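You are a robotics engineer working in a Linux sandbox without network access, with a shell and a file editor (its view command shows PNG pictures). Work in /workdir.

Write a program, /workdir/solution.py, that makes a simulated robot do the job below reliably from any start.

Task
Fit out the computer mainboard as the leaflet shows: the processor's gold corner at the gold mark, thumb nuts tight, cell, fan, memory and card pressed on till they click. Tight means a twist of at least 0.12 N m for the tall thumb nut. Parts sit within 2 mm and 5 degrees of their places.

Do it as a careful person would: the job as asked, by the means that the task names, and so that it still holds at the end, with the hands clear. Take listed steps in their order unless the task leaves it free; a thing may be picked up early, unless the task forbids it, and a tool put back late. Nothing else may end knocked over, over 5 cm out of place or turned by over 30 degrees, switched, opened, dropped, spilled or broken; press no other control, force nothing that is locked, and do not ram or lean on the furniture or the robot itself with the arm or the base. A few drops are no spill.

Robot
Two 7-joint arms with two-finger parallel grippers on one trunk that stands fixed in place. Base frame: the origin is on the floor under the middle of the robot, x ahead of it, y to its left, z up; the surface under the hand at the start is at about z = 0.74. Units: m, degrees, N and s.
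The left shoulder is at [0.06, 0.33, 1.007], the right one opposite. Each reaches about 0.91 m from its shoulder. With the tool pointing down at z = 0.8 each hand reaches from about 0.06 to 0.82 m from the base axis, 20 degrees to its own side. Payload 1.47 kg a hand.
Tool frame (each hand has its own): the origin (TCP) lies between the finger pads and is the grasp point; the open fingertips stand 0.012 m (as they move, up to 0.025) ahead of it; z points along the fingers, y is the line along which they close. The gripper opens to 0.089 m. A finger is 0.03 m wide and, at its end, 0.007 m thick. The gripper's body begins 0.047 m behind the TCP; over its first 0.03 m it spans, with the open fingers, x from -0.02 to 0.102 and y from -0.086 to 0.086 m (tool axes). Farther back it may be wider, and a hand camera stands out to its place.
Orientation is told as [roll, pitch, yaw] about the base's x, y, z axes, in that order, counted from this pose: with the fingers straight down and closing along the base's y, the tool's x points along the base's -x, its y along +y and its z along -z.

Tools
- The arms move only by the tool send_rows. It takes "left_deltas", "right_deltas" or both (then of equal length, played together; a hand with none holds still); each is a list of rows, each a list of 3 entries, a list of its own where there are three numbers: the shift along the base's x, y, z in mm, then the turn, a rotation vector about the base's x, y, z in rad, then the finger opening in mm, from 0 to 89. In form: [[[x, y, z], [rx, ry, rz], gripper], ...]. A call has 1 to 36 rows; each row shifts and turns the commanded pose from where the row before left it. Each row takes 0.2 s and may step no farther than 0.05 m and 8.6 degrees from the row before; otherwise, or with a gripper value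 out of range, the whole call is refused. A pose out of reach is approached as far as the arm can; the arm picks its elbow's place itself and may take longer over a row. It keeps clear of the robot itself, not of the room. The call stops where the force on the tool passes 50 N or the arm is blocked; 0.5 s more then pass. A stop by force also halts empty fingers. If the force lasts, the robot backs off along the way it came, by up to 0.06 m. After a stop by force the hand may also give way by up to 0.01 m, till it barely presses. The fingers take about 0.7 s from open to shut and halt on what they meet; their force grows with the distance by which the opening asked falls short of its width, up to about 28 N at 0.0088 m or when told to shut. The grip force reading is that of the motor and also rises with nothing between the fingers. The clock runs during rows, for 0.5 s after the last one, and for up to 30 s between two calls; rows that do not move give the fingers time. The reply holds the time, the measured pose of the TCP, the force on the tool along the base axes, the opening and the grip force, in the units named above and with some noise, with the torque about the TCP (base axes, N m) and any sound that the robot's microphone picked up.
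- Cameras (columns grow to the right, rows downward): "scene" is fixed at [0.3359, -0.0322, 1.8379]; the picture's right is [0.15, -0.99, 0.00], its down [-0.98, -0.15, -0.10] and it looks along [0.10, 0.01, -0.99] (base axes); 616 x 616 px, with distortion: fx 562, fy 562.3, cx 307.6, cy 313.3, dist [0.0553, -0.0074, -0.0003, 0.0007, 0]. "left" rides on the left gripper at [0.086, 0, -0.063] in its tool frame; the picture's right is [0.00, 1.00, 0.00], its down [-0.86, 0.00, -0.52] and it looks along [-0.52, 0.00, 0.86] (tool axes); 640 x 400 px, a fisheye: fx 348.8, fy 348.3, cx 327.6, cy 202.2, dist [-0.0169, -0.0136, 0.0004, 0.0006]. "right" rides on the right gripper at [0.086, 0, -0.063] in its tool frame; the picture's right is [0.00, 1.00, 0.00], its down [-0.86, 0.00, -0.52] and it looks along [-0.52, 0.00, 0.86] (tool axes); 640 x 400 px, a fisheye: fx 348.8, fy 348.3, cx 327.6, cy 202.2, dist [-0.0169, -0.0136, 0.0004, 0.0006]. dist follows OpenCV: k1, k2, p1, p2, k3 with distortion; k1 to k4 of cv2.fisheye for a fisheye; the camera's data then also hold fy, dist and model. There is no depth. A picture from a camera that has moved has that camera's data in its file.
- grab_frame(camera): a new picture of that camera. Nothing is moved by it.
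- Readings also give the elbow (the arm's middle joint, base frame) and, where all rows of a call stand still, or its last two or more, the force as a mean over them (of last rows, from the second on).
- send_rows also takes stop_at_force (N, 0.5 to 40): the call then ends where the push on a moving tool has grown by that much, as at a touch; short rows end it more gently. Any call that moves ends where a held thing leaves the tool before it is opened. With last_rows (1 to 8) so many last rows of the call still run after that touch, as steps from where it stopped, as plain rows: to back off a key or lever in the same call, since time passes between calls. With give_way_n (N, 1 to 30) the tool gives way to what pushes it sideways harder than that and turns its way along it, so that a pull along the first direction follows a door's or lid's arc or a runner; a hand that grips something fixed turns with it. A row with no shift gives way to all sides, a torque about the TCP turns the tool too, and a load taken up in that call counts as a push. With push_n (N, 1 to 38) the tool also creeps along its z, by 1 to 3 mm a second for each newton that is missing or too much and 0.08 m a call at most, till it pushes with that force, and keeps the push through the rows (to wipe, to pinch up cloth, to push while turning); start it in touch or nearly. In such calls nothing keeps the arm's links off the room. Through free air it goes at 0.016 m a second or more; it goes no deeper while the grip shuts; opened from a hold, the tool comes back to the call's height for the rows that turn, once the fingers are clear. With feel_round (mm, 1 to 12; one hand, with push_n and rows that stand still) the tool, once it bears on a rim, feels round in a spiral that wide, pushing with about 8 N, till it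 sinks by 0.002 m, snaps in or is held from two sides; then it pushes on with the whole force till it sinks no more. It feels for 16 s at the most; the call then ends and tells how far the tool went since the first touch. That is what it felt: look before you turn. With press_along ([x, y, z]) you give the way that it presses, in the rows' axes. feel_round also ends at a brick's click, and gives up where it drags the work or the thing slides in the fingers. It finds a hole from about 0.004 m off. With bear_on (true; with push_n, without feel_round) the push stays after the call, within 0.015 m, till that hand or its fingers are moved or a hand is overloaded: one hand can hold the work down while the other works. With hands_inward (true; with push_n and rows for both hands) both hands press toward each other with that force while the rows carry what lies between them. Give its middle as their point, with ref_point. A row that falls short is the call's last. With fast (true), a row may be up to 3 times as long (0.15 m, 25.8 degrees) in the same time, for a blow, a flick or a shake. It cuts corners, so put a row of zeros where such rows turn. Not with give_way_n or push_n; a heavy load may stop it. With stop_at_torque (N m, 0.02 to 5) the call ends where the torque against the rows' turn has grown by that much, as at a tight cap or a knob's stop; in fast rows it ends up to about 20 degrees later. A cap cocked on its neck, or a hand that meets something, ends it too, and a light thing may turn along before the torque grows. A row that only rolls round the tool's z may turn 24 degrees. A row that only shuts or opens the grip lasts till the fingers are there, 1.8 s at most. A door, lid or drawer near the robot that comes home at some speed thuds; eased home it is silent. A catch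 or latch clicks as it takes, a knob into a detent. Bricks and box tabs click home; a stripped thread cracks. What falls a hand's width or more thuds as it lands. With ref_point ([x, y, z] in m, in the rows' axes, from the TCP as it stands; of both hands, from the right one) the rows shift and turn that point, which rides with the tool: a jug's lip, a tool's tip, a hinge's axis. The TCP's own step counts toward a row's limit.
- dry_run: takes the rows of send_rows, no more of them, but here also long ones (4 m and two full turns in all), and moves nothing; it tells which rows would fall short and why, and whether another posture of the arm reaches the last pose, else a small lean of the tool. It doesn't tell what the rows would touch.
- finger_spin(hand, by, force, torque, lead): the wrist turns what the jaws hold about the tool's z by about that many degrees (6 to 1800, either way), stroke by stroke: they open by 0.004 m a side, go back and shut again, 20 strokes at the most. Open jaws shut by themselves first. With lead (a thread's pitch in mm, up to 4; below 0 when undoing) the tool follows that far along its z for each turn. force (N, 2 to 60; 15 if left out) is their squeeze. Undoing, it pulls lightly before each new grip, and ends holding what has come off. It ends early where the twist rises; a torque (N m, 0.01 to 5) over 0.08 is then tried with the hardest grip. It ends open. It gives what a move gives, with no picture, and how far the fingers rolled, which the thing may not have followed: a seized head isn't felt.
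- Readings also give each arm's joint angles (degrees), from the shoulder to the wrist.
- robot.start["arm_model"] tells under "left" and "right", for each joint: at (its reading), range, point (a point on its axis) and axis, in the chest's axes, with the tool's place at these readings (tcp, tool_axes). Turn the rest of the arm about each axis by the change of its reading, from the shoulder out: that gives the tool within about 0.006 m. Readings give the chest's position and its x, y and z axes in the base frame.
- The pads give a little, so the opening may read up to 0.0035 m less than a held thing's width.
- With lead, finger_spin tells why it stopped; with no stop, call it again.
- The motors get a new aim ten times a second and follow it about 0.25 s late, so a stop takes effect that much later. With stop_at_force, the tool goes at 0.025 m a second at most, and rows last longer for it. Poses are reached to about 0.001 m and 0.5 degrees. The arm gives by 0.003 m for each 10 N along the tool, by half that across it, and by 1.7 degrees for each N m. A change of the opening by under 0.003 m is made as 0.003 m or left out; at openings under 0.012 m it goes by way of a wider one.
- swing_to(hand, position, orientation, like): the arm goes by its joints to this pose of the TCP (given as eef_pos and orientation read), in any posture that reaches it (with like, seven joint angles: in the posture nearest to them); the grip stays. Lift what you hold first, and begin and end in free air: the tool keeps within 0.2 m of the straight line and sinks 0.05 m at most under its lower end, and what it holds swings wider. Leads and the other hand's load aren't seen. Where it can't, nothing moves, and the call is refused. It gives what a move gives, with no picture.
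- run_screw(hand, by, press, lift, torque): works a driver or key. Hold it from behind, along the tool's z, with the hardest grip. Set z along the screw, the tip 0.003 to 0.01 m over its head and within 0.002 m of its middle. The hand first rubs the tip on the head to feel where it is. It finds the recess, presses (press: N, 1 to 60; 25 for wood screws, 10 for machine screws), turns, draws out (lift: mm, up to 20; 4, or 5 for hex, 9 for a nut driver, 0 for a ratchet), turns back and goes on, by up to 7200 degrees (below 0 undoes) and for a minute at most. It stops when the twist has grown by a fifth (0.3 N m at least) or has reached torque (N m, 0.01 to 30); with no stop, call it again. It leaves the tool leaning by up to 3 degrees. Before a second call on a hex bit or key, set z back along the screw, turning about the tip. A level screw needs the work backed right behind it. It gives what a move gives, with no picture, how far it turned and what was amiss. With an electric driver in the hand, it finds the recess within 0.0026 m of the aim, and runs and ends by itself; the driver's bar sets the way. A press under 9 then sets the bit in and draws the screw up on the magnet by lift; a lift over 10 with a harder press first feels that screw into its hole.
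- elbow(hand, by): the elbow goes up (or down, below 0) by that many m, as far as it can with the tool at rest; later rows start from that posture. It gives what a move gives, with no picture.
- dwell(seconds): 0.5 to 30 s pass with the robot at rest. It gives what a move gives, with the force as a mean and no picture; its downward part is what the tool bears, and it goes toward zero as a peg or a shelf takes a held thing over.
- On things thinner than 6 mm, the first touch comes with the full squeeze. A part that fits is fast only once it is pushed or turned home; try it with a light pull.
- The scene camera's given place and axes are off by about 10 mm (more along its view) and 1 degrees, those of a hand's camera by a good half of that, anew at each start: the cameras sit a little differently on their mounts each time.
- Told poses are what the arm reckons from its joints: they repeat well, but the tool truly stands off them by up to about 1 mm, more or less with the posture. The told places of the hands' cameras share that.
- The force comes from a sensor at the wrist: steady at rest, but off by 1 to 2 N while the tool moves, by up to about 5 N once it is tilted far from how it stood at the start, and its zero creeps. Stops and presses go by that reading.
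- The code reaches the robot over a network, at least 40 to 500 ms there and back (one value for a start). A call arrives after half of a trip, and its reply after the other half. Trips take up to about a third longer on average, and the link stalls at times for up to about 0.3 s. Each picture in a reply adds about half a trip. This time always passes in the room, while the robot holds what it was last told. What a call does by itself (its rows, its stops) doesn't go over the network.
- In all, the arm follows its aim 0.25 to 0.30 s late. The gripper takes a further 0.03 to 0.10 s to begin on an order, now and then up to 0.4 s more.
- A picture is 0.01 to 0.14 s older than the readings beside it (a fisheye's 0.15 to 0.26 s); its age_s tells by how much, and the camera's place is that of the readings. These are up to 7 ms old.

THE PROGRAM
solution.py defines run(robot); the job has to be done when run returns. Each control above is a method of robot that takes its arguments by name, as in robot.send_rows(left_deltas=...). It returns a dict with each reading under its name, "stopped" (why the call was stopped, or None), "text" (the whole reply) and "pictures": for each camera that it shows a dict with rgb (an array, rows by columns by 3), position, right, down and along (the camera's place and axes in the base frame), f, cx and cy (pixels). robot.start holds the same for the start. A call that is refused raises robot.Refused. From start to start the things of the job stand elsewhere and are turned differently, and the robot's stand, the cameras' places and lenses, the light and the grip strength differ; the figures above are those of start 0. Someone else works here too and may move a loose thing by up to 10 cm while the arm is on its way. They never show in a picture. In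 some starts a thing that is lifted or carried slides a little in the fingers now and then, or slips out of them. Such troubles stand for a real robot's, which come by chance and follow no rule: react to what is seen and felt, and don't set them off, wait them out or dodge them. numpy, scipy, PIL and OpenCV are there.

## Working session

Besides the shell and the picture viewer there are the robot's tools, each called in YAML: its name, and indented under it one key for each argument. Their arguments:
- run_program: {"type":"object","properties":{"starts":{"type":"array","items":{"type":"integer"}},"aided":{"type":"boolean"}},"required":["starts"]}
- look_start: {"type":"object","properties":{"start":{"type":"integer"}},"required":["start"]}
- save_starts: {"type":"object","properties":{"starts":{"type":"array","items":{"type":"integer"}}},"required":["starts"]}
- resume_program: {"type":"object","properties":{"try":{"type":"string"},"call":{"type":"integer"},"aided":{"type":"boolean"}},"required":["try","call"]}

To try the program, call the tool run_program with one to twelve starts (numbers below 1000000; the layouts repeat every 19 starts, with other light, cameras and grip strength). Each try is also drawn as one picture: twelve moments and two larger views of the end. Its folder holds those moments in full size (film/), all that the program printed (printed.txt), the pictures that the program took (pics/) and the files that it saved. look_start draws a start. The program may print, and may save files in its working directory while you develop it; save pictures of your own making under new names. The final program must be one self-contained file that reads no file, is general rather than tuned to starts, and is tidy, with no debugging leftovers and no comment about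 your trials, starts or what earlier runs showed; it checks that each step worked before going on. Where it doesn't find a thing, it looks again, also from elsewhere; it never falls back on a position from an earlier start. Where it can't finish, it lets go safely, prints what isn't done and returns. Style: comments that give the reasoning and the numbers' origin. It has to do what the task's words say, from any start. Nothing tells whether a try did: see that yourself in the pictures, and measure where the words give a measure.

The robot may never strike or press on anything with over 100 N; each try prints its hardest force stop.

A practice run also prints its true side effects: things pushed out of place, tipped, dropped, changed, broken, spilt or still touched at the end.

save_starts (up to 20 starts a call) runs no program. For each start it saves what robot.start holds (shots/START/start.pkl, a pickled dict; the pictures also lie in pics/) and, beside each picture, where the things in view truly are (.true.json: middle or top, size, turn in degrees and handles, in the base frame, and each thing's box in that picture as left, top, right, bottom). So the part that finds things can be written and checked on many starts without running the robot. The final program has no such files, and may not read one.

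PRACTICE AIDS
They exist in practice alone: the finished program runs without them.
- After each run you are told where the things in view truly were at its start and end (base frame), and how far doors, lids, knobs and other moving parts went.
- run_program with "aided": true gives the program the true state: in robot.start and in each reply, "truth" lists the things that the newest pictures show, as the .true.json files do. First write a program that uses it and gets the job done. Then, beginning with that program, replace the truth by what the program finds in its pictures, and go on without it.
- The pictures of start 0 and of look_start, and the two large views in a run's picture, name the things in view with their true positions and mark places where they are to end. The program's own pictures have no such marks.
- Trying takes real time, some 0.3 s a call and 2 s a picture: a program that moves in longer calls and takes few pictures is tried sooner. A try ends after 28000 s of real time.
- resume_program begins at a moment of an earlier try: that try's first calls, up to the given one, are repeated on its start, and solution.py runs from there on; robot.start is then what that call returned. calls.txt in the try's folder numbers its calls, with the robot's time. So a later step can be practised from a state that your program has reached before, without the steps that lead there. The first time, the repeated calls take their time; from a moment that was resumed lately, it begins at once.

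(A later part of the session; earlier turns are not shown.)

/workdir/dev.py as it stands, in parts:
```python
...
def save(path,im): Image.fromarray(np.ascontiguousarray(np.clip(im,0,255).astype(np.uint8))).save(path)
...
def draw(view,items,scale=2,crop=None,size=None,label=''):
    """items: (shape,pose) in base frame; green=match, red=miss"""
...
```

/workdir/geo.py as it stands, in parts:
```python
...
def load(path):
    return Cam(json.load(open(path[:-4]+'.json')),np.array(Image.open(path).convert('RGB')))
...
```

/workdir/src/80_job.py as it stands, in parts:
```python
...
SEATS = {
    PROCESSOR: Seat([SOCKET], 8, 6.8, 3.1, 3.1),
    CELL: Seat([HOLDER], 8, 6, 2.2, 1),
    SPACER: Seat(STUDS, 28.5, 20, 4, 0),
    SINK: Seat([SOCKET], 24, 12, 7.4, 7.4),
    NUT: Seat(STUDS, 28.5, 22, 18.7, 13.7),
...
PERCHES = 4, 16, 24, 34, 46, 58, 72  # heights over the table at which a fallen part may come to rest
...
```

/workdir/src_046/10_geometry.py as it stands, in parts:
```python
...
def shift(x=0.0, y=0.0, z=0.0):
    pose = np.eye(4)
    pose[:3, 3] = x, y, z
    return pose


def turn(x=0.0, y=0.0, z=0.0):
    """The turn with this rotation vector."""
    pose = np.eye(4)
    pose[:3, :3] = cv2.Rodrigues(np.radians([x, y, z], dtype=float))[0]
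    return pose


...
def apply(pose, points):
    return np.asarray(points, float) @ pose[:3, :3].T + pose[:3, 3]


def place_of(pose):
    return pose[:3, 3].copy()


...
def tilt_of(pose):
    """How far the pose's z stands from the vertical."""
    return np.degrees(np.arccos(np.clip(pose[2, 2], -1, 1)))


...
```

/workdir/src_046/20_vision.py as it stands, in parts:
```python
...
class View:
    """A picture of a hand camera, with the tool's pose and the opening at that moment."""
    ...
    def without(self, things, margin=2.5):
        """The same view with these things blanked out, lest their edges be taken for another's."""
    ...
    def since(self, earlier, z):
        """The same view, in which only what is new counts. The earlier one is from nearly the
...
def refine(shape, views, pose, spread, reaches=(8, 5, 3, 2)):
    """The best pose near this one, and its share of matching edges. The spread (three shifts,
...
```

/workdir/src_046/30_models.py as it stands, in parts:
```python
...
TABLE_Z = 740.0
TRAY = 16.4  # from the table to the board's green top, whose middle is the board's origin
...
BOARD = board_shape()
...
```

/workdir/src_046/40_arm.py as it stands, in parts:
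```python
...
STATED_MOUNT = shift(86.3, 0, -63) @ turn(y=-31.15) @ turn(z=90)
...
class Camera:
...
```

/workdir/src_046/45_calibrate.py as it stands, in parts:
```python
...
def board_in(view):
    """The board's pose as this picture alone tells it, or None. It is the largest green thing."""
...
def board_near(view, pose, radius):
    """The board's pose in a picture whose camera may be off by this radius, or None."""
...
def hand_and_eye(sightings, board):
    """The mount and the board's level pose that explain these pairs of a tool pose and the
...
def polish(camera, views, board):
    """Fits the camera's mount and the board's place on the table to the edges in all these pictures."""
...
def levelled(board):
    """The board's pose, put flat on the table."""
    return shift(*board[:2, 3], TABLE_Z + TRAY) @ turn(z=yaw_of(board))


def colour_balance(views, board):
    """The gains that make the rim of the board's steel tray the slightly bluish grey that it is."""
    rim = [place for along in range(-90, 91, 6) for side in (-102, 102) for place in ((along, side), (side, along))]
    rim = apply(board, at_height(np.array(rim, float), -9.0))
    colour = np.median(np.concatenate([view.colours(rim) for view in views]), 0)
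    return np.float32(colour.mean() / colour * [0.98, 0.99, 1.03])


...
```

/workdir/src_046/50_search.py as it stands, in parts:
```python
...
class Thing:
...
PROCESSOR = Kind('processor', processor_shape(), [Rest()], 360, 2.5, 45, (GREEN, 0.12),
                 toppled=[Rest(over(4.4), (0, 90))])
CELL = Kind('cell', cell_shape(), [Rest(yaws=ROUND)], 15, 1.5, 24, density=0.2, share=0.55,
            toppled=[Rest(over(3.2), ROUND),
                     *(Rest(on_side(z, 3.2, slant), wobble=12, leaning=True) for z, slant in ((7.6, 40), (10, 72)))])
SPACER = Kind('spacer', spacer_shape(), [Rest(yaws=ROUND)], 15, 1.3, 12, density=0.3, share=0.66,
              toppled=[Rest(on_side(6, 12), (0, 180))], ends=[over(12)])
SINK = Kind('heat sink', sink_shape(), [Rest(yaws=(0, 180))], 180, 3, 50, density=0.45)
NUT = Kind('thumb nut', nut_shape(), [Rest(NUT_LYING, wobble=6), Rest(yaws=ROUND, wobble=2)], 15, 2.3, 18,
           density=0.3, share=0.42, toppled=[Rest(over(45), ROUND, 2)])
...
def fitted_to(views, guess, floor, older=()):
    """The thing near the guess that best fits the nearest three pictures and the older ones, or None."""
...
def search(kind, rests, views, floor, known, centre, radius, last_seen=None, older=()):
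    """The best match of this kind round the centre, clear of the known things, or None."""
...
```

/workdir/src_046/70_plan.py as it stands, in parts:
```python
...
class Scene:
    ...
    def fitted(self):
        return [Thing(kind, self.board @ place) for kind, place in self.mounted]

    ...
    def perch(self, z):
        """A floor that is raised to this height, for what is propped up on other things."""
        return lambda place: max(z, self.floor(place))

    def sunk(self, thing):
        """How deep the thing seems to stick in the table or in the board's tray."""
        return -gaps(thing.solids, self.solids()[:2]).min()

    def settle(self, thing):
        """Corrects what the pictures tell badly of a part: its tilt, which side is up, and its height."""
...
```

```bash
cd /workdir && sed -n 1,175p src/20_vision.py; grep -n "CONVINCING\|^SURE" src/80_job.py | head -3; grep -n "def perch" -A12 src/70_plan.py; grep -n "def sunk" -A10 src/70_plan.py; grep -n "def known" -A8 src/70_plan.py; grep -n "def look" -A14 src/40_arm.py
```

```text
# ---------------------------------------------------------------------------
# Seeing: edge models, fitted to the pictures of the hand cameras
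# ---------------------------------------------------------------------------

# How the inside of an outline differs from what lies round it, as weights of red, green
# and blue. The hues sum to zero, so shade and shadow don't count. ANY takes every change.
LIGHT, DARK = unit([1, 1, 1]), unit([-1, -1, -1])
GREEN, GOLD = unit([-1, 1, 0]), unit([1, 0, -1])
BLUE, RED = unit([-1, 0, 1]), unit([2, -1, -1])
ANY = np.zeros(3)


def rect(x0, x1, y0, y1):
    return [(x0, y0), (x1, y0), (x1, y1), (x0, y1)]


def square(x, y, half):
    return rect(x - half, x + half, y - half, y + half)


def circle(x, y, radius, sides=24):
    angles = np.arange(sides) * 2 * np.pi / sides
    return np.c_[np.cos(angles), np.sin(angles)] * radius * 1.004 + (x, y)


class Shape:
    """A thing as short pieces of edge, and as boxes that hide edges and stand in the way."""

    def __init__(self, *boxes):
        self.boxes = list(boxes)
        # A piece: place, direction, outward direction, its two faces' normals, contrast.
        self.pieces = np.zeros((0, 6, 3))

    def edge(self, a, b, outward, face, other_face, contrast, spacing):
        a, b = np.asarray(a, float), np.asarray(b, float)
        count = max(1, round(norm(b - a) / spacing))
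        pieces = np.tile(np.array([a, unit(b - a), unit(outward), face, other_face, contrast]), (count, 1, 1))
        pieces[:, 0] += (np.arange(count)[:, None] + 0.5) / count * (b - a)
        self.pieces = np.concatenate([self.pieces, pieces])
        return self

    def patch(self, outline, z, contrast, spacing=2.0):
        """A flat mark that faces +z. Outlines run anticlockwise."""
        for a, b in zip(outline, np.roll(outline, -1, 0)):
            side = unit([b[1] - a[1], a[0] - b[0], 0])
            self.edge([*a, z], [*b, z], side, UP, np.zeros(3), contrast, spacing)
        return self

    def prism(self, outline, z0, z1, contrast, spacing=2.0):
        """A body of one colour; only its silhouette is looked for."""
        following = np.roll(outline, -1, 0)
        sides = [unit([b[1] - a[1], a[0] - b[0], 0]) for a, b in zip(outline, following)]
        for a, b, side, before in zip(outline, following, sides, np.roll(sides, 1, 0)):
            self.edge([*a, z1], [*b, z1], side + UP, UP, side, contrast, spacing)
            self.edge([*a, z0], [*b, z0], side - UP, -UP, side, contrast, spacing)
            if z1 - z0 > 2 * spacing:
                self.edge([*a, z0], [*a, z1], side + before, before, side, contrast, spacing)
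        return self

    def add(self, other, pose):
        """Takes in another shape, put at this pose."""
        pieces = other.pieces.copy()
        pieces[:, :5] = pieces[:, :5] @ pose[:3, :3].T
        pieces[:, 0] += pose[:3, 3]
        self.pieces = np.concatenate([self.pieces, pieces])
        for corners in other.boxes:
            corners = apply(pose, list(itertools.product(*corners.T)))
            self.boxes.append(np.array([corners.min(0), corners.max(0)]))
        return self

    def seen_from(self, eye):
        """The pieces that show as an outline: one of their faces is turned to the eye, one not.
        A flat mark that is seen nearly edge-on is left out, as it would match any line."""
        first, second = np.einsum('nkj,nj->kn', self.pieces[:, 3:5], unit(eye - self.pieces[:, 0]))
        pieces = self.pieces[np.where(self.pieces[:, 4].any(-1), (first > 0) != (second > 0), first > 0.15)]
        # The boxes are shrunk a little so that they don't hide their own edges.
        shrunk = [b + np.minimum(0.7, (b[1] - b[0]) / 2.5) * [[1], [-1]] for b in self.boxes]
        return pieces[~hidden(pieces[:, 0], eye, shrunk)]


def tip_z(opening):
    """How far the fingertips stand ahead of the TCP. They swing on 55 mm links, which gives
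    the stated 12 mm when open and 25 mm at the most."""
    return np.sqrt(55.0 ** 2 - (opening / 2 - 8.9) ** 2) - 30.04


# Points all over a cube, for the lens bends a box's edges.
CUBE = np.array(list(itertools.product(np.linspace(-1, 1, 5), repeat=3)))


class View:
    """A picture of a hand camera, with the tool's pose and the opening at that moment."""

    def __init__(self, picture, tool, opening, camera):
        self.tool, self.opening, self.camera = tool, opening, camera
        self.raw, self.original = picture['rgb'], self
        self.changed = None  # a mask, if only what has changed since an earlier picture is of interest
        self.blank = np.zeros(self.raw.shape[:2], np.uint8)
        self.focus = np.array([picture['f'], picture.get('fy', picture['f'])])
        self.centre = np.array([picture['cx'], picture['cy']])
        self.dist = np.asarray(picture['dist'], float)[:4]
        self.size = np.array(self.raw.shape[1::-1])
        tip, half = tip_z(opening), opening / 2
        finger = [box(-17, 17, half - 1.5, half + 11, -30, tip + 1.5), box(-20, 20, half - 5, half + 30, -60, tip - 36)]
        self.fingers = finger + [opposite(b) for b in finger]

    @property
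    def pose(self):
        return self.tool @ self.camera.mount

    def without(self, things, margin=2.5):
        """The same view with these things blanked out, lest their edges be taken for another's."""
        view = copy.copy(self)
        view.blank = self.blank.copy()
        for solid in (solid for thing in things for solid in thing.solids):
            hull = self.pixels(apply(inv(self.pose), solid[0] + (CUBE * (solid[4] + margin)) @ solid[1:4]))
            cv2.fillConvexPoly(view.blank, cv2.convexHull(np.int32(hull)), 1)
        return view

    def since(self, earlier, z):
        """The same view, in which only what is new counts. The earlier one is from nearly the
        same place; the two are laid over each other for things at about this height."""
        grid = np.float32(np.indices(self.size)).T
        lens = np.c_[np.diag([*self.focus, 1])[:, :2], [*self.centre, 1]]
        rays = at_height(cv2.fisheye.undistortPoints(grid.reshape(-1, 1, 2), lens, self.dist).reshape(grid.shape), 1.0)
        points = rays * (z - self.pose[2, 3]) / (rays @ self.pose[2, :3])[..., None]
        before = earlier.pixels(apply(inv(earlier.pose) @ self.pose, points))
        # The arm may sway by a pixel, and fine fins flicker from picture to picture.
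        now = self.sample(grid, 1.6)
        then = np.array([earlier.sample(before + slip, 1.6) for slip in circle(0, 0, 1.3, 6)])
        grain = np.minimum(*(cv2.blur(norm(view.sample(at) - view.sample(at, 1.6), axis=-1), (7, 7))
                             for view, at in ((self, grid), (earlier, before))))
        change = norm(now - np.clip(now, then.min(0), then.max(0)), axis=-1) > 0.14 * (now.mean(-1) + 20) + 2 * grain
        view = copy.copy(self)
        view.changed = cv2.dilate(np.float32(cv2.blur(np.float32(change), (7, 7)) > 0.55), np.ones((7, 7)))
        return view

    def is_new(self, pixels):
        """1 where these pixels show something that counts, else 0."""
        return 1.0 if self.changed is None else cv2.remap(self.changed, np.float32(pixels), None, cv2.INTER_NEAREST)

    def pixels(self, points):
        """Points in the camera's frame to pixels (the fisheye model of OpenCV)."""
        off_axis = np.hypot(points[..., 0], points[..., 1])
        angle = np.minimum(np.arctan2(off_axis, points[..., 2]), 1.4)
        bent = angle * np.polyval([*self.dist[::-1], 1], angle ** 2)
        return points[..., :2] * (bent / np.maximum(off_axis, 1e-9))[..., None] * self.focus + self.centre

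    def shows(self, points, margin=4, fingers=True):
        """Which points (camera frame) lie in the picture, not blanked out nor behind a finger."""
        pixels = self.pixels(points)
        # The lens leaves the picture's corners black, from a radius of about 1.03 f on.
        inside = ((pixels > margin) & (pixels < self.size - 1 - margin)).all(-1)
        inside &= norm((pixels - self.centre) / self.focus, axis=-1) < 1.0
        inside &= self.blank[tuple(np.int32(np.clip(pixels, 0, self.size - 1)).T[::-1])] == 0
        if fingers:
            mount = self.camera.mount
            inside &= ~hidden(apply(mount, points), place_of(mount), self.fingers)
        return inside

    def sample(self, pixels, blur=0.7):
        picture = smoothed(self.original, blur, tuple(self.camera.balance))
        return cv2.remap(picture, pixels.astype(np.float32), None, cv2.INTER_LINEAR, None, cv2.BORDER_REPLICATE)

    def colours(self, points):
        """The colours at those of the points (base frame) that the picture shows."""
        points = apply(inv(self.pose), points)
        points = points[self.shows(points)]
        return self.sample(self.pixels(points)[None])[0] if len(points) else np.zeros((0, 3))

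    def plan(self, grid):
        """The picture laid onto a grid of points (base frame), and where it shows them."""
        points = apply(inv(self.pose), grid)
        return self.sample(self.pixels(points)), self.shows(points.reshape(-1, 3)).reshape(grid.shape[:2])

35:CONVINCING, SURE = 8, 30  # the least evidence for a find, and more than clutter ever gives
181:        convincing = thing is not None and thing.evidence > CONVINCING
40:    def perch(self, z):
41-        """A floor that is raised to this height, for what is propped up on other things."""
42-        return lambda place: max(z, self.floor(place))
43-
44-    def sunk(self, thing):
45-        """How deep the thing seems to stick in the table or in the board's tray."""
46-        return -gaps(thing.solids, self.solids()[:2]).min()
47-
48-    def settle(self, thing):
49-        """Corrects what the pictures tell badly of a part: its tilt, which side is up, and its height."""
50-        kind, rest = thing.kind, thing.rest
51-        if rest.flat:
52-            support = shift(*thing.foot) @ turn(z=yaw_of(thing.pose @ inv(rest.pose)))
44:    def sunk(self, thing):
45-        """How deep the thing seems to stick in the table or in the board's tray."""
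46-        return -gaps(thing.solids, self.solids()[:2]).min()
47-
48-    def settle(self, thing):
49-        """Corrects what the pictures tell badly of a part: its tilt, which side is up, and its height."""
50-        kind, rest = thing.kind, thing.rest
51-        if rest.flat:
52-            support = shift(*thing.foot) @ turn(z=yaw_of(thing.pose @ inv(rest.pose)))
53-            flat = fitted_to([], Thing(kind, support @ rest.pose, rest.flat), self.floor, thing.views)
54-            if flat and flat.share > thing.share - 0.07:
18:    def known(self, but=None):
19-        if self.board is None:
20-            return []
21-        return [Thing(MAINBOARD, self.board), *self.fitted(), *(thing for thing in self.things if thing is not but)]
22-
23-    def loose(self, kind):
24-        return [thing for thing in self.things if thing.kind is kind]
25-
26-    def solids(self, but=None):
157:    def look(self):
158-        picture = self.robot.grab_frame(camera=self.name)['pictures'][self.name]
159-        # The camera's axes are told to more digits than the tool's angles.
160-        axes = np.transpose([picture[key] for key in ('right', 'down', 'along')])
161-        tool = self.pose.copy()
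162-        tool[:3, :3] = Rotation.from_matrix(axes).as_matrix() @ STATED_MOUNT[:3, :3].T
163-        return View(picture, tool, self.opening, self.camera)
164-
165-    def reaches(self, poses):
166-        return np.isfinite(self.chain.solve(poses)[:, 0])
167-
168-    def raised(self, pose, z):
169-        """This pose at least so high, and drawn in or out as far as the arm's reach then demands."""
170-        inward = unit((self.chain.shoulder - place_of(pose)) * [1, 1, 0])
171-        rise = max(0, z - pose[2, 3]) * UP
```

```bash
cd /workdir && python3 - <<'EOF'
import json,glob,re,numpy as np
fs=sorted((int(re.search(r'pics/(\d+)_',f).group(1)),f) for f in glob.glob('runs/047_start309/pics/*.json') if 'true' not in f)
for n,f in fs:
    if 0<n<62 or 380<n<750:
        j=json.load(open(f)); p=np.array(j['position']); a=np.array(j['along']); q=p+a*(0.76-p[2])/a[2]
        print(n,f.split('_')[-1][0],np.round(p*1000).astype(int),end=' | ')
EOF
cat src/45_calibrate.py | sed -n 1,110p; cat dev.py | head -30
```

```text
6 r [ 560   -9 1080] | 10 r [552 201 915] | 14 r [471  82 915] | 18 r [549  33 915] | 22 r [644  51 914] | 35 l [ 561   69 1080] | 38 l [642 168 914] | 42 l [542 144 914] | 46 l [483  89 914] | 50 l [583 -22 914] | 60 l [ 741   60 1000] | 381 l [ 484   96 1000] | 385 l [757 358 906] | 387 l [722 385 881] | 396 l [643 359 980] | 399 l [643 259 980] | 403 l [692 406 909] | 405 l [665 370 884] | 414 l [421 130 829] | 418 l [421 130 829] | 419 r [ 419 -150  874] | 426 r [ 420 -131  848] | 427 l [421 149 852] | 434 r [601 114 932] | 437 r [600 114 916] | 446 r [444 168 924] | 511 l [767 158 919] | 513 l [758 113 895] | 516 l [ 559  170 1000] | 519 l [ 559   20 1000] | 522 l [ 484   96 1000] | 525 l [633 142 980] | 529 l [633  41 980] | 532 l [759 362 908] |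 534 l [724 391 883] | 544 l [421 130 830] | 548 l [421 131 830] | 549 r [ 420 -150  874] | 556 r [ 421 -130  853] | 557 l [421 150 853] | 564 r [587  83 934] | 567 r [586  83 917] | 576 r [439  93 924] | 640 l [793 332 926] | 642 l [845 344 907] | 652 l [421  26 950] | 656 l [421  26 950] | 657 r [ 506 -102  913] | 663 r [506 -78 893] | 664 l [421  50 968] | 672 r [654 171 934] | 675 r [654 171 915] | 684 r [519 163 924] | 747 l [500 -19 909] | 749 l [494 -60 882] | 

# ---------------------------------------------------------------------------
# Finding the board, and calibrating the hand cameras on it
# ---------------------------------------------------------------------------

LOOKING_DOWN = 31.0  # the lean at which a hand camera looks straight down


def overhead(x, y, z, yaw=0.0):
    """The tool's pose that has the camera here, looking straight down."""
    axes = hand(yaw, LOOKING_DOWN)
    return shift(*(np.array([x, y, z]) - place_of(axes @ STATED_MOUNT))) @ axes


def board_in(view):
    """The board's pose as this picture alone tells it, or None. It is the largest green thing."""
    grid = lattice(250, 950, -450, 550, 3)
    colours, shown = view.plan(at_height(grid, TABLE_Z + TRAY))
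    green = shown & (colours @ GREEN > 0.06 * (colours.mean(-1) + 20))
    green = cv2.morphologyEx(green.astype(np.uint8), cv2.MORPH_CLOSE, np.ones((7, 7), np.uint8))
    count, labels, sizes, _ = cv2.connectedComponentsWithStats(green)
    if count < 2:
        return None
    middle, _, angle = cv2.minAreaRect(grid[labels == 1 + sizes[1:, 4].argmax()].astype(np.float32))
    fits = [refine(BOARD, [view], shift(*middle, TABLE_Z + TRAY) @ turn(z=angle + 90 * quarter), [8, 8, 15, 1, 1, 4],
                   (12, 8, 5, 3, 2)) for quarter in range(4)]
    pose, agreement = max(fits, key=lambda fit: fit[1])
    return pose if agreement > 0.45 else None


def board_near(view, pose, radius):
    """The board's pose in a picture whose camera may be off by this radius, or None."""
    offsets = lattice(-radius, radius, -radius, radius, 2).reshape(-1, 2)
    best = offsets[np.argsort(-sweep(BOARD, view, pose, offsets, 2.5))[[0, 4, 12]]]
    fits = [refine(BOARD, [view], shift(*offset) @ pose, [4, 4, 8, 1, 1, 2], (10, 6, 4, 3, 2)) for offset in best]
    pose, agreement = max(fits, key=lambda fit: fit[1])
    return pose if agreement > 0.45 else None


def hand_and_eye(sightings, board):
    """The mount and the board's level pose that explain these pairs of a tool pose and the
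    board's pose in the camera's frame."""
    corners = at_height(np.array(square(0, 0, 80), float), 0.0)

    def misses(x):
        mount, pose = STATED_MOUNT @ step(x[:6]), board @ step([*x[6:9], 0, 0, x[9]])
        return np.concatenate([(apply(tool @ mount @ seen, corners) - apply(pose, corners)).ravel()
                               for tool, seen in sightings] + [x[:3] / 8, x[3:6] / 0.8])

    x = least_squares(misses, np.zeros(10), loss='soft_l1').x
    return STATED_MOUNT @ step(x[:6]), board @ step([*x[6:9], 0, 0, x[9]])


def polish(camera, views, board):
    """Fits the camera's mount and the board's place on the table to the edges in all these pictures."""
    mount = camera.mount

    def flat(x):
        return board @ step([*x[6:9], 0, 0, x[9]])

    sightings = [(view, BOARD, lambda x, tool=view.tool: inv(tool @ mount @ step(x[:6])) @ flat(x)) for view in views]
    x, counts = adjust(sightings, [3, 3, 3, 0.5, 0.5, 0.5, 3, 3, 0, 1], (6, 4, 3, 2))
    camera.mount = mount @ step(x[:6])
    return flat(x), share(counts)


def levelled(board):
    """The board's pose, put flat on the table."""
    return shift(*board[:2, 3], TABLE_Z + TRAY) @ turn(z=yaw_of(board))


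def colour_balance(views, board):
    """The gains that make the rim of the board's steel tray the slightly bluish grey that it is."""
    rim = [place for along in range(-90, 91, 6) for side in (-102, 102) for place in ((along, side), (side, along))]
    rim = apply(board, at_height(np.array(rim, float), -9.0))
    colour = np.median(np.concatenate([view.colours(rim) for view in views]), 0)
    return np.float32(colour.mean() / colour * [0.98, 0.99, 1.03])


def bare_spots(views, board):
    """Places on the table before the board, those with the plainest surroundings first."""
    grid = at_height(lattice(-260, -100, -140, 140, 2) + board[:2, 3], TABLE_Z)
    clutter = np.inf
    for view in views:
        colours, shown = view.plan(grid)
        edges = norm(cv2.morphologyEx(colours, cv2.MORPH_GRADIENT, np.ones((3, 3))), axis=-1)
        edges = np.where(shown, edges, 1000).astype(np.float32)
        clutter = np.minimum(clutter, cv2.dilate(edges, np.ones((33, 33)), borderValue=1000))
    return grid[::8, ::8].reshape(-1, 3)[np.argsort(clutter[::8, ::8].ravel())]


import glob,pickle,sys,copy,time
src=''.join(open(f).read() for f in sorted(glob.glob('/workdir/src/*.py')))
open('/workdir/main.py','w').write(src)
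sys.path.insert(0,'/workdir')
from main import *
import main
from PIL import Image
np.set_printoptions(precision=2,suppress=True,linewidth=170)
def save(path,im): Image.fromarray(np.ascontiguousarray(np.clip(im,0,255).astype(np.uint8))).save(path)
def tile(ims,cols):
    h=max(i.shape[0] for i in ims); w=max(i.shape[1] for i in ims)
    W=np.zeros((h*((len(ims)+cols-1)//cols),w*cols,3),np.uint8)
    for j,i in enumerate(ims):
        if i.ndim==2: i=np.dstack([i]*3)
        W[(j//cols)*h:(j//cols)*h+i.shape[0],(j%cols)*w:(j%cols)*w+i.shape[1]]=np.clip(i,0,255)
    return W
def draw(view,items,scale=2,crop=None,size=None,label=''):
    """items: (shape,pose) in base frame; green=match, red=miss"""
    pts=[];res=[]
    for shape,pose in items:
        pieces,px,nr=view.outline(shape,inv(view.pose)@pose)
        if not len(pieces): continue
        off,st=view.edges_near(pieces,px,nr,2); ok=np.clip(st/CLEAR_EDGE-0.5,0,1)*np.clip(2-1.4*np.abs(off),0,1)>0.5
        res.append((px,nr,ok)); pts.append(px)
    x0,y0,x1,y1=0,0,640,400
    if crop is not None and pts:
        P=np.vstack(pts); c=(P.min(0)+P.max(0))/2; h=max((P.max(0)-P.min(0)).max()/2+crop,20)
        x0,y0,x1,y1=int(c[0]-h),int(c[1]-h),int(c[0]-h)+int(2*h),int(c[1]-h)+int(2*h)
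    if size: scale=size/(x1-x0)
    M=np.array([[scale,0,-x0*scale],[0,scale,-y0*scale]],float)
```

```bash
cd /workdir && grep -n "class Camera" -A8 src/*.py | head -12; grep -n "def matches" -B2 -A16 src/20_vision.py; grep -n "def nut_shape" -A14 src/30_models.py; cat > off309.py <<'EOF'
import os
os.environ['OMP_NUM_THREADS']='1'; os.environ['OPENBLAS_NUM_THREADS']='1'
from dev import *
import json
D='runs/047_start309/pics/'
cams={'left':Camera(),'right':Camera()}
def V(n,opening=20):
    f=glob.glob(D+'%03d_*.json'%n)[0]; j=json.load(open(f)); j['rgb']=np.array(Image.open(f[:-4]+'png').convert('RGB'))
    cam=np.eye(4); cam[:3,:3]=Rotation.from_matrix(np.transpose([j[k] for k in('right','down','along')])).as_matrix(); cam[:3,3]=np.array(j['position'])*1000
    return View(j,cam@inv(STATED_MOUNT),opening,cams[f.split('_')[-1][:-5]])
def calib(ns):
    vs=[V(n,88) for n in ns]; cam=vs[0].camera
    board=board_in(vs[0]); s=[(vs[0].tool,inv(vs[0].pose)@board)]
    cam.mount,board=hand_and_eye(s,levelled(board))
    for v in vs[1:]:
        seen=board_near(v,board,24); s.append((v.tool,inv(v.pose)@seen)); cam.mount,board=hand_and_eye(s,board)
    board,a=polish(cam,vs,levelled(board)); cam.balance=cam.balance*colour_balance(vs,board); return levelled(board)
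calib([6,10,14,18,22]); board=calib([35,38,42,46,50])
sc=Scene(); sc.board=board
for k in PROCESSOR,CELL,SPACER,SINK:
    for p in SEATS[k].places: sc.mounted.append((k,shift(*p,SEATS[k].home)))
for p in SEATS[NUT].places:
    q=apply(board,np.array([*p,0.]))
    if norm(q[:2]-(585,39))>10: sc.mounted.append((NUT,shift(*p,SEATS[NUT].home)))
if __name__=='__main__':
    print(place_of(board),len(sc.mounted))
    old=[V(n) for n in (375,378,381)]
    for ns in (753,756,759),(801,804,807):
        views=[V(n).since(o,TABLE_Z+TRAY) for n,o in zip(ns,old)]
        known=[t for t in sc.known() if t.kind is NUT]
        for h in PERCHES:
            t0=time.time(); f=search(NUT,NUT.propped,views,sc.perch(TABLE_Z+h),known,place_of(board),190)
            print(ns,h,f and (f.middle,round(tilt_of(f.pose)),round(f.share,2),round(f.evidence,1),round(sc.sunk(f),1)),round(time.time()-t0,1),flush=True)
        truth=Thing(NUT,shift(645,90,800.5)@turn(y=180),NUT.propped[2]); f=fitted_to([v.without(known) for v in views],truth,sc.floor)
        print('truth',f and (f.middle,f.share,f.evidence))
        ims=[np.hstack([draw(v,[(NUT.shape,(f or truth).pose)],crop=25,size=300),draw(V(n),[(NUT.shape,(f or truth).pose)],crop=25,size=300)]) for v,n in zip(views,ns)]
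        save('v/t%d.png'%ns[0],np.hstack([np.vstack(ims),cv2.resize(np.vstack([v.raw*(0.35+0.65*v.changed[...,None]) for v in views]),(480,900))]))
EOF
timeout 150 python3 off309.py
```

```text
src/40_arm.py:84:class Camera:
src/40_arm.py-85-    def __init__(self):
src/40_arm.py-86-        self.mount = STATED_MOUNT
src/40_arm.py-87-        self.balance = np.ones(3, np.float32)
src/40_arm.py-88-
src/40_arm.py-89-
src/40_arm.py-90-class Setback(Exception):
src/40_arm.py-91-    """A step has gone wrong, but may be tried anew."""
src/40_arm.py-92-
262-
263-
264:def matches(view, shape, relative):
265-    """The count of the shape's visible pieces, and of those with a clear edge within a pixel."""
266-    pieces, pixels, normal = view.outline(shape, relative)
267-    if not len(pieces):
268-        return 0, 0
269-    offset, strength = view.edges_near(pieces, pixels, normal, 2)
270-    return len(pieces), np.sum(np.clip(strength / CLEAR_EDGE - 0.5, 0, 1) * np.clip(2 - 1.4 * np.abs(offset), 0, 1))
271-
272-
273-def share(counts):
274-    """The share of matching pieces; a handful of them proves nothing."""
275-    visible, matching = np.sum(counts, 0)
276-    return matching / max(visible, 25)
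277-
278-
279-def refine(shape, views, pose, spread, reaches=(8, 5, 3, 2)):
280-    """The best pose near this one, and its share of matching edges. The spread (three shifts,
85:def nut_shape():
86-    shape = Shape(*disc(4.9, 0, 33), *disc(8.85, 33, 45))
87-    shape.add(Shape().patch(circle(0, 0, 2.4, 8), 0, DARK), over(0))
88-    return shape.prism(circle(0, 0, 4.9, 16), 0, 33, ANY).prism(circle(0, 0, 8.85), 33, 45, ANY)
89-
90-
91-def stick_shape():
92-    shape = Shape(box(-3.4, 3.4, -63.5, 63.5, 9.3, 33.5), box(-0.7, 0.7, -66.5, 66.5, 0, 12))
93-    shape.prism(rect(-3.3, 3.3, -63.4, 51.8), 9.4, 33.3, RED, 4)
94-    shape.prism(rect(-3.4, 3.4, 51.8, 63.4), 9.3, 33.5, LIGHT, 1.5)
95-    face = Shape().patch(rect(-30, 30, 15.5, 27.9), 3.4, -RED, 3).patch(rect(-64.7, 64.7, 0.5, 3.5), 0.7, GOLD, 5)
96-    return shape.add(face, turn(z=90) @ turn(x=90)).add(face, turn(z=-90) @ turn(x=90))
97-
98-
99-def card_shape():
[584.13  95.48 756.4 ] 10
(753, 756, 759) 4 (array([645.73,  90.2 , 778.71]), 179, np.float64(0.79), np.float64(81.7), np.float64(0.3)) 2.1
(753, 756, 759) 16 (array([645.73,  90.2 , 778.71]), 179, np.float64(0.79), np.float64(81.7), np.float64(0.3)) 2.1
(753, 756, 759) 24 (array([645.73,  90.2 , 778.72]), 179, np.float64(0.79), np.float64(81.8), np.float64(0.3)) 2.1
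(753, 756, 759) 34 (array([645.74,  90.19, 778.69]), 179, np.float64(0.79), np.float64(80.5), np.float64(0.3)) 2.2
(753, 756, 759) 46 (array([647.58,  88.45, 790.  ]), 7, np.float64(0.46), np.float64(17.5), np.float64(-10.6)) 2.5
(753, 756, 759) 58 None 2.1
(753, 756, 759) 72 None 2.1
truth (array([645.73,  90.2 , 778.7 ]), np.float64(0.7754400710879626), np.float64(78.39745251148142))
(801, 804, 807) 4 (array([645.9 ,  90.26, 778.6 ]), 179, np.float64(0.73), np.float64(69.7), np.float64(0.4)) 2.6
(801, 804, 807) 16 (array([645.9 ,  90.26, 778.6 ]), 179, np.float64(0.73), np.float64(69.7), np.float64(0.4)) 2.6
(801, 804, 807) 24 (array([645.85,  90.25, 778.84]), 179, np.float64(0.73), np.float64(69.9), np.float64(0.2)) 2.7
(801, 804, 807) 34 (array([645.9 ,  90.23, 778.5 ]), 179, np.float64(0.73), np.float64(70.0), np.float64(0.5)) 2.3
(801, 804, 807) 46 None 1.3
(801, 804, 807) 58 None 1.4
(801, 804, 807) 72 None 1.1
truth (array([645.9 ,  90.26, 778.59]), np.float64(0.7257325078024581), np.float64(69.64892137323261))
```

```bash
cd /workdir && sed -n 1,75p src/70_plan.py; cat > off309b.py <<'EOF'
from off309 import *
for n in 364,375,378,381,516,519,522,753: print(n,place_of(V(n).pose))
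old=[V(n) for n in (375,378,381)]
for ns in (516,519,522),(880,883,886),(944,947,950):
    views=[V(n).since(o,TABLE_Z+TRAY) for n,o in zip(ns,old)]
    known=[t for t in sc.known() if t.kind is NUT][:1 if ns[0]<600 else 3]
    for h in PERCHES[:4]:
        f=search(NUT,NUT.propped,views,sc.perch(TABLE_Z+h),known,place_of(board),190)
        print(ns,h,f and (f.middle,round(tilt_of(f.pose)),round(f.share,2),round(f.evidence,1),round(sc.sunk(f),1)),flush=True)
    if f: g=sc.settle(f); print('settled',g.middle,tilt_of(g.pose),g.rest.propped)
EOF
timeout 150 python3 off309b.py; grep -n "" runs/047_start309/calls.txt | sed -n 478,500p | tr '\n' ' '
```

```text
# ---------------------------------------------------------------------------
# What is where, and how a part gets to its place
# ---------------------------------------------------------------------------


class Scene:
    def __init__(self):
        self.board = None
        self.things = []  # all that lies about
        self.mounted = []  # the kind of each fitted part, and its pose on the board
        self.snags = []  # the tool's poses at which a grip has failed

    def fitted(self):
        return [Thing(kind, self.board @ place) for kind, place in self.mounted]

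    def known(self, but=None):
        if self.board is None:
            return []
        return [Thing(MAINBOARD, self.board), *self.fitted(), *(thing for thing in self.things if thing is not but)]

    def loose(self, kind):
        return [thing for thing in self.things if thing.kind is kind]

    def solids(self, but=None):
        table = solids(shift(z=TABLE_Z), [box(-2000, 2000, -2000, 2000, -1000, 0)])
        return np.concatenate([table, *(thing.solids for thing in self.known(but))])

    def floor(self, place):
        """The height of the table, board, mat or pedestal at this place. Pegs and clips carry nothing."""
        z = TABLE_Z + TRAY * (np.abs(apply(inv(self.board), [*place[:2], TABLE_Z])[:2]).max() < 96)
        for mat in (thing for thing in self.things if thing.kind in MATS):
            x, y, _ = apply(inv(mat.pose), [*place[:2], TABLE_Z])
            for low, high in mat.kind.shape.boxes:
                if min((high - low)[:2]) > 11 and low[0] - 2 < x < high[0] + 2 and low[1] - 2 < y < high[1] + 2:
                    z = max(z, TABLE_Z + high[2])
        return z

    def perch(self, z):
        """A floor that is raised to this height, for what is propped up on other things."""
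        return lambda place: max(z, self.floor(place))

    def sunk(self, thing):
        """How deep the thing seems to stick in the table or in the board's tray."""
        return -gaps(thing.solids, self.solids()[:2]).min()

    def settle(self, thing):
        """Corrects what the pictures tell badly of a part: its tilt, which side is up, and its height."""
        kind, rest = thing.kind, thing.rest
        if rest.flat:
            support = shift(*thing.foot) @ turn(z=yaw_of(thing.pose @ inv(rest.pose)))
            flat = fitted_to([], Thing(kind, support @ rest.pose, rest.flat), self.floor, thing.views)
            if flat and flat.share > thing.share - 0.07:
                thing.pose = flat.pose
        upright = thing.pose[2, 2] > 0
        if rest.flat and kind in SHOWS_TOP and abs(rest.pose[2, 2]) > 0.9 and SHOWS_TOP[kind](thing) != upright:
            rests = kind.propped if rest.propped else kind.fallen
            thing.pose, thing.rest = thing.pose @ over(2 * kind.middle[2]), rests[int(upright)]
        thing.pose = shift(z=np.clip(self.sunk(thing) - 0.3, 0, 4)) @ thing.pose
        return thing


def effort(arm, tools, boxes, obstacles):
    """How awkward each of these tool poses is for work from above; infinite where impossible."""
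    cost = np.full(len(tools), np.inf)
    upright = np.flatnonzero((tools[:, 2, 2] < -0.65) & (np.abs(tools[:, 2, 1]) < 0.25))
    if not len(upright):
        return cost
    tools = tools[upright]
    # The arm also has to come in from above, and to have some reach left for corrections.
    above = tools.copy()
    above[:, :3, 3] += 6 * unit((tools[:, :3, 3] - arm.chain.shoulder) * [1, 1, 0]) + HOVER * UP
    joints = arm.chain.solve([tools, above]).reshape(2, -1, 7)
    stretched = np.maximum(40 - joints[..., 3].min(0), 0) / 15
364 [808.99 136.44 901.64]
375 [ 556.03  165.62 1007.  ]
378 [ 555.87   15.91 1007.31]
381 [ 480.87   90.61 1006.91]
516 [ 556.55  165.4  1006.89]
519 [ 556.36   15.13 1007.31]
522 [ 480.94   91.23 1007.41]
753 [ 556.49  165.42 1006.52]
(516, 519, 522) 4 (array([645.69,  90.3 , 778.7 ]), 180, np.float64(0.76), np.float64(76.2), np.float64(0.3))
(516, 519, 522) 16 (array([645.69,  90.3 , 778.7 ]), 180, np.float64(0.76), np.float64(76.2), np.float64(0.3))
(516, 519, 522) 24 (array([645.66,  90.31, 778.88]), 180, np.float64(0.76), np.float64(74.8), np.float64(0.1))
(516, 519, 522) 34 (array([645.7 ,  90.31, 778.7 ]), 180, np.float64(0.76), np.float64(76.2), np.float64(0.3))
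settled [645.68  90.31 778.77] 179.74110426842915 True
(880, 883, 886) 4 (array([645.5 ,  90.29, 779.19]), 179, np.float64(0.75), np.float64(74.7), np.float64(-0.2))
(880, 883, 886) 16 (array([645.5 ,  90.29, 779.19]), 179, np.float64(0.75), np.float64(74.7), np.float64(-0.2))
(880, 883, 886) 24 (array([645.5 ,  90.29, 779.19]), 179, np.float64(0.76), np.float64(75.7), np.float64(-0.2))
(880, 883, 886) 34 (array([645.51,  90.29, 779.19]), 179, np.float64(0.76), np.float64(75.7), np.float64(-0.2))
settled [645.52  90.29 779.07] 179.64402458315382 True
(944, 947, 950) 4 (array([645.67,  90.14, 778.91]), 179, np.float64(0.76), np.float64(75.8), np.float64(0.1))
(944, 947, 950) 16 (array([645.67,  90.14, 778.91]), 179, np.float64(0.76), np.float64(75.8), np.float64(0.1))
(944, 947, 950) 24 (array([645.67,  90.13, 778.9 ]), 179, np.float64(0.76), np.float64(75.4), np.float64(0.1))
(944, 947, 950) 34 (array([645.67,  90.13, 778.9 ]), 179, np.float64(0.76), np.float64(75.4), np.float64(0.1))
settled [645.68  90.15 778.9 ] 179.60482964145416 True
478:478 856.5 s send_rows 479:479 856.6 s grab_frame 480:480 863.2 s swing_to 481:481 864.7 s send_rows 482:482 864.8 s grab_frame 483:483 866.6 s send_rows 484:484 866.7 s grab_frame 485:485 869.7 s send_rows 486:486 872.7 s send_rows 487:487 877.0 s send_rows 488:488 878.7 s send_rows 489:489 880.7 s send_rows 490:490 882.0 s send_rows 491:491 883.3 s send_rows 492:492 885.6 s swing_to 493:493 886.9 s send_rows 494:494 887.0 s grab_frame 495:495 889.4 s swing_to 496:496 890.7 s send_rows 497:497 892.1 s send_rows 498:498 892.3 s grab_frame 499:499 892.5 s grab_frame 500:500 893.9 s send_rows 
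```

```bash
cd /workdir && sed -n 420,640p src/80_job.py; cat > off309c.py <<'EOF'
from off309 import *
for n in 434,437,446,564,567,576,672,675,684:
    v=V(n,30).without(sc.fitted()); seen,a=refine(BOARD,[v],board,[5,5,0.5,0.1,0.1,3],(10,6,4,3,2))
    print(n,place_of(seen),round(tilt_of(seen),2),round(a,2),end=' ')
    if a<0.5:
        s=board_near(v,board,110); print('near',None if s is None else (place_of(s),tilt_of(s)),end='')
    print()
EOF
timeout 100 python3 off309c.py
```

```text
        self.park(arm.partner)
        self.travel(arm, shift(z=HOVER) @ first)
        self.scene.things.remove(thing)
        self.scene.snags.append(first)
        self.lost.append(thing)
        self.fumbles = 0
        ahead = unit(place_of(last) - place_of(first))
        stuck = not arm.steer(first, pace=2, stop_at_force=4) and arm.steer(last, pace=1.5, stop_at_force=5)
        if stuck and is_long(thing, ahead):
            self.pry(arm, thing, ahead)
        arm.move(shift(*-3 * ahead) @ arm.pose, shift(*HOVER * UP - 3 * ahead) @ arm.pose, pace=10)

    def pry(self, arm, thing, ahead):
        """A long part that won't slide is caught at its far end, as a stick is between the ends of a slot.
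        Pressed against that catch, its near end goes up with the fingertip and is swung to the freer side."""
        def room(aside):
            return gaps(solids(shift(*aside + 10 * UP) @ thing.pose, thing.kind.shape.boxes), self.scene.solids()).min()

        raised = shift(z=36) @ arm.aim  # that lifts its middle well over the 12 mm of the power socket
        aside = max((by * np.cross(UP, ahead) for by in (42, -42)), key=room)
        # The still rows let the push build up before the fingertip rises.
        rows = arm.still(8) + arm.rows(arm.aim, raised, 3) + arm.rows(raised, shift(*aside) @ raised, 3)
        arm.send(rows, push_n=6, press_along=ahead.tolist())

    def pick_up(self, thing, plan):
        arm, grip, kind = plan.arm, plan.grip, thing.kind
        arm.jaws = grip.open
        seen = self.examine(arm, thing, plan.start @ grip.pose)
        part = Thing(kind, kind.aligned(seen.pose, plan.start))
        distance, angle = apart(part.pose, plan.start)
        obstacles = self.scene.solids(but=seen)
        free = np.isfinite(effort(arm, np.array([part.pose @ grip.pose]), gripper(grip.open, grip.width), obstacles)[0])
        if not free and distance < min(seen.looks, 3) and angle < 8 * min(seen.looks, 2):
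            part.pose = plan.start  # in a tight place, the planned grip is as good as the picture
        elif not free or distance > 8 or angle > 15:
            self.fumbles += seen.looks > 2
            raise Setback(f'the {kind.name} lies otherwise than it seemed')
        self.scene.things.remove(seen)
        tool = part.pose @ grip.pose
        blocked = arm.steer(shift(z=HOVER - 10) @ tool) or arm.steer(shift(z=8) @ tool, pace=3, stop_at_force=5)
        # Round the cell's pedestal there is nothing to touch, so the fingertips go to its foot by the
        # readings. Any lower, they would land on its holder's rim and drop it in from too high.
        perched = kind is CELL and not seen.rest.flat
        if not blocked and arm.steer(shift(z=-0.3 if perched else -1.5 * grip.feel) @ tool, pace=0.6, stop_at_force=3):
            blocked = arm.pose[2, 3] > tool[2, 3] + 3
            arm.move(shift(z=0.5) @ arm.pose)
        elif not blocked and perched and arm.pose[2, 3] > tool[2, 3] - 0.4:
            arm.steer(shift(z=-0.6) @ arm.pose, stop_at_force=3)
        # No part weighs more than 2 N, so one that holds the hand back is caught on something.
        if blocked or not arm.take_hold(part, grip) or arm.move(shift(z=20) @ arm.aim, pace=4, stop_at_force=10):
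            arm.release(grip.open)
            arm.move(shift(z=HOVER) @ tool)
            self.scene.snags.append(tool)
            self.lost.append(seen)
            self.fumbles += 1
            raise Setback(f'the fingers did not get hold of the {kind.name}')
        self.fumbles = 0
        arm.move(shift(z=HOVER - 20) @ arm.aim)

    def hand_over(self, giver, hold, given, taken):
        kind, taker = giver.load.kind, giver.partner
        self.travel(giver, given @ inv(giver.load.pose))
        self.sight_load(giver, giver.look())
        taker.jaws = hold.open
        tool = kind.aligned(giver.held.pose, taken) @ hold.pose
        self.travel(taker, tool @ shift(z=-80))
        taker.move(tool @ shift(z=-30))
        part = Thing(kind, kind.aligned(self.sight_load(giver, giver.look(), taker.look()), taken))
        tool = part.pose @ hold.pose
        taker.steer(tool @ shift(z=-20))
        if taker.steer(tool, pace=1.5, stop_at_force=5) or not taker.take_hold(part, hold):
            taker.set_jaws(hold.open)
            raise Setback(f'the {taker.name} hand did not get hold of the {kind.name}')
        giver.release(giver.grip.open)
        giver.move(giver.aim @ shift(z=-30), pace=10)
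        self.sight_load(taker, taker.look(), giver.look())
        giver.move(giver.aim @ shift(z=-50))
        self.park(giver)

    def put_down(self, arm, goal):
        """Lays the held thing on the table at this pose."""
        self.park(arm.partner)
        self.travel(arm, shift(z=HOVER) @ goal @ inv(arm.load.pose))
        self.sight_load(arm, arm.look())
        tool = goal @ inv(arm.load.pose)
        if not arm.steer(shift(z=8) @ tool, pace=3, stop_at_force=5):
            arm.steer(shift(z=-4) @ tool, pace=0.7, stop_at_force=3)
        self.lost.append(arm.held)  # it may yet roll or topple
        arm.leave(arm.grip.open)

    # -- Fitting a part -------------------------------------------------------

    def insert(self, arm, place):
        """Lowers the held part into its seat, given as a pose on the board, and lets go."""
        kind = arm.load.kind
        seat = SEATS[kind]

        def tool(height, offset=(0, 0)):
            return self.scene.board @ shift(*offset, height - place[2, 3]) @ place @ inv(arm.load.pose)

        def foot():
            return (inv(self.scene.board) @ arm.held.pose)[2, 3]

        def sight():
            view = arm.look()
            self.sight_board(arm, view)
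            if kind is not STICK:
                self.sight_load(arm, view)
            return view

        # A stick is so long that a degree of tilt jams it. One camera misses that much, so it
        # only has to tell whether the stick still sits as two have seen it. The ground behind it
        # can bias that, so it also counts if it sits as it last did here.
        doubtful, shown, view = kind is STICK, None, None
        for trial, offset in enumerate(TRIALS):
            if doubtful:
                shown = self.show_load(arm)
                drawn_out = (arm.load.pose @ arm.grip.pose)[2, 3] > max(arm.grip.rise - 3, 2.5)
                if drawn_out or (trial and self.room_for_hand(arm, tool(seat.release)) < -1.5):
                    raise Setback(f'the {kind.name} has slid too far in the fingers')
            if doubtful or not trial:
                self.travel(arm, tool(seat.clear + 25))
                sight()
            arm.move(tool(seat.clear + 12))
            arm.steer(tool(seat.clear + 7))
            last, view = view, sight()
            doubtful = kind is STICK and all(self.has_slid(arm, earlier, view) for earlier in (shown, last) if earlier)
            if doubtful:
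                continue
            if not arm.reaches(tool(seat.release))[0]:
                raise Setback(f'the {kind.name} sits in the fingers so that the arm falls short')
            arm.steer(tool(seat.clear + 3, offset))
            arm.steer(tool(seat.clear, offset))
            arm.steer(tool((seat.entered if seat.push else seat.release) - 1, offset), pace=0.7, stop_at_force=4)
            entered = foot() < seat.entered
            if entered and (not seat.push or arm.press(seat.push)):
                arm.leave(arm.grip.release)
                return
            arm.move(shift(z=seat.clear + 3 - foot()) @ arm.pose, pace=3)
            doubtful = entered or trial % 4 == 1
        raise Setback(f'the {kind.name} does not go in')

    def room_for_hand(self, arm, tool):
        return gaps(solids(tool, gripper(arm.opening)), self.scene.solids()).min()

    def press_cell(self, arm, home):
        """The fingers that hold the cell land on its holder, so it is pressed with their tips
        afterwards. Tells whether it has clicked."""
        ways = choices([arm], CELL, [self.scene.board @ home], FINGERTIPS, self.scene.solids())
        if not ways:
            return False
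        (_, grip), (_, cell) = min(ways.items(), key=lambda way: way[1][0])
        arm.jaws, clicks = 0.0, arm.clicks
        with contextlib.suppress(Setback):
            self.travel(arm, shift(z=20) @ cell @ grip.pose)
            arm.steer(shift(z=4) @ cell @ grip.pose, pace=3, stop_at_force=5)
            arm.press(27)  # it clicks at about 20 N
            arm.move(shift(z=HOVER) @ cell @ grip.pose)
        return arm.clicks > clicks

    def stroke_for(self, nut):
        """The arm and the tool's poses, 7.5 degrees apart and clockwise, for the best stroke at this nut."""
        best = np.inf, None, None, None
        turns = np.array([turn(z=-angle) for angle in np.arange(0, 360, 7.5)])
        for arm, grip in itertools.product(self.arms, (grip for grip in GRIPS[NUT] if grip.use == FIT)):
            tools = nut @ turns @ grip.pose
            cost = effort(arm, tools, gripper(grip.open, grip.width), self.scene.solids())
            for first, count in itertools.product(range(len(turns)), (29, 23, 17, 13, 9, 6)):
                run = (first + np.arange(count)) % len(turns)
                total = cost[run].max() + grip.cost + 60 / count + (arm.pose[2, 3] > 950)
                if total < best[0]:
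                    best = total, arm, grip, tools[run]
        if best[1] is None:
            raise Unfinished('neither hand can turn the thumb nut')
        return best[1:]

    def tighten(self, home):
        """Runs the nut down its stud and tightens it. The fingers stay at the height of its home."""
        arm, grip, tools = self.stroke_for(self.scene.board @ home)
        self.park(arm.partner)
        arm.jaws = grip.open
        before = self.scene.board
        self.travel(arm, shift(z=30) @ tools[0])
        self.sight_board(arm, arm.look())
        tools = self.scene.board @ inv(before) @ tools
        arm.steer(shift(z=19) @ tools[0])
        try:
            return not arm.steer(tools[0], pace=1.5, stop_at_force=5) and self.run_down(arm, grip, tools)
        finally:
            arm.release(grip.open)
            arm.move(shift(z=HOVER) @ arm.pose)

    def run_down(self, arm, grip, tools):
        """Turns the nut stroke by stroke, and tells whether the twist has stopped three in a row."""
        upright = tools[0, 2, 2] < -0.999
        turned, stops = 0.0, 0
        while turned < 9 * 360:  # its 5 mm take a little over 6 turns
            arm.set_jaws(grip.shut)
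            if abs(arm.opening - grip.width) > 3.5:
                return False
            # The twist is asked with a margin, and slowly, as the arm follows its stop 0.25 s late.
            pace = 3 if stops else 7.5 if not upright else 22.5 if turned < 5 * 360 else 15
            angle = min(7.5 * (len(tools) - 1), 35 * pace)
            start, axis = arm.pose, arm.aim if upright else arm.aim @ inv(grip.pose) @ shift(z=40)
            sinking = angle / 360 * PITCH
            stopped = arm.orbit(axis, -angle, -sinking, pace, stop_at_torque=0.2 if stops else 0.1)
            stops = stops + 1 if stopped else 0
            if stops == 3:
                return True
            if stopped:
                angle = (yaw_of(start) - yaw_of(arm.pose) + 20) % 360 - 20
            turned += angle
            arm.set_jaws(grip.open)
            arm.orbit(arm.aim if upright else axis, angle, sinking, 22.5 if upright else 7.5)
            if stopped or apart(arm.pose, tools[0])[0] > 1.2:
                arm.steer(tools[0])
        return False

    def shows_at_home(self, arm, kind, home):
        """Whether the part shows at home, from where the hand is or else from above."""
        x, y, _ = place_of(self.scene.board @ home)
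434 [583.87  96.31 756.37] 0.0 0.79 
437 [583.47  96.29 756.4 ] 0.0 0.81 
446 [583.16  96.09 756.39] 0.01 0.87 
564 [583.16  96.18 756.28] 0.01 0.85 
567 [583.51  96.07 756.4 ] 0.0 0.87 
576 [583.18  96.   756.58] 0.01 0.81 
672 [583.36  95.45 756.29] 0.0 0.87 
675 [583.27  95.64 756.6 ] 0.0 0.83 
684 [583.57  95.62 756.4 ] 0.0 0.83 
```

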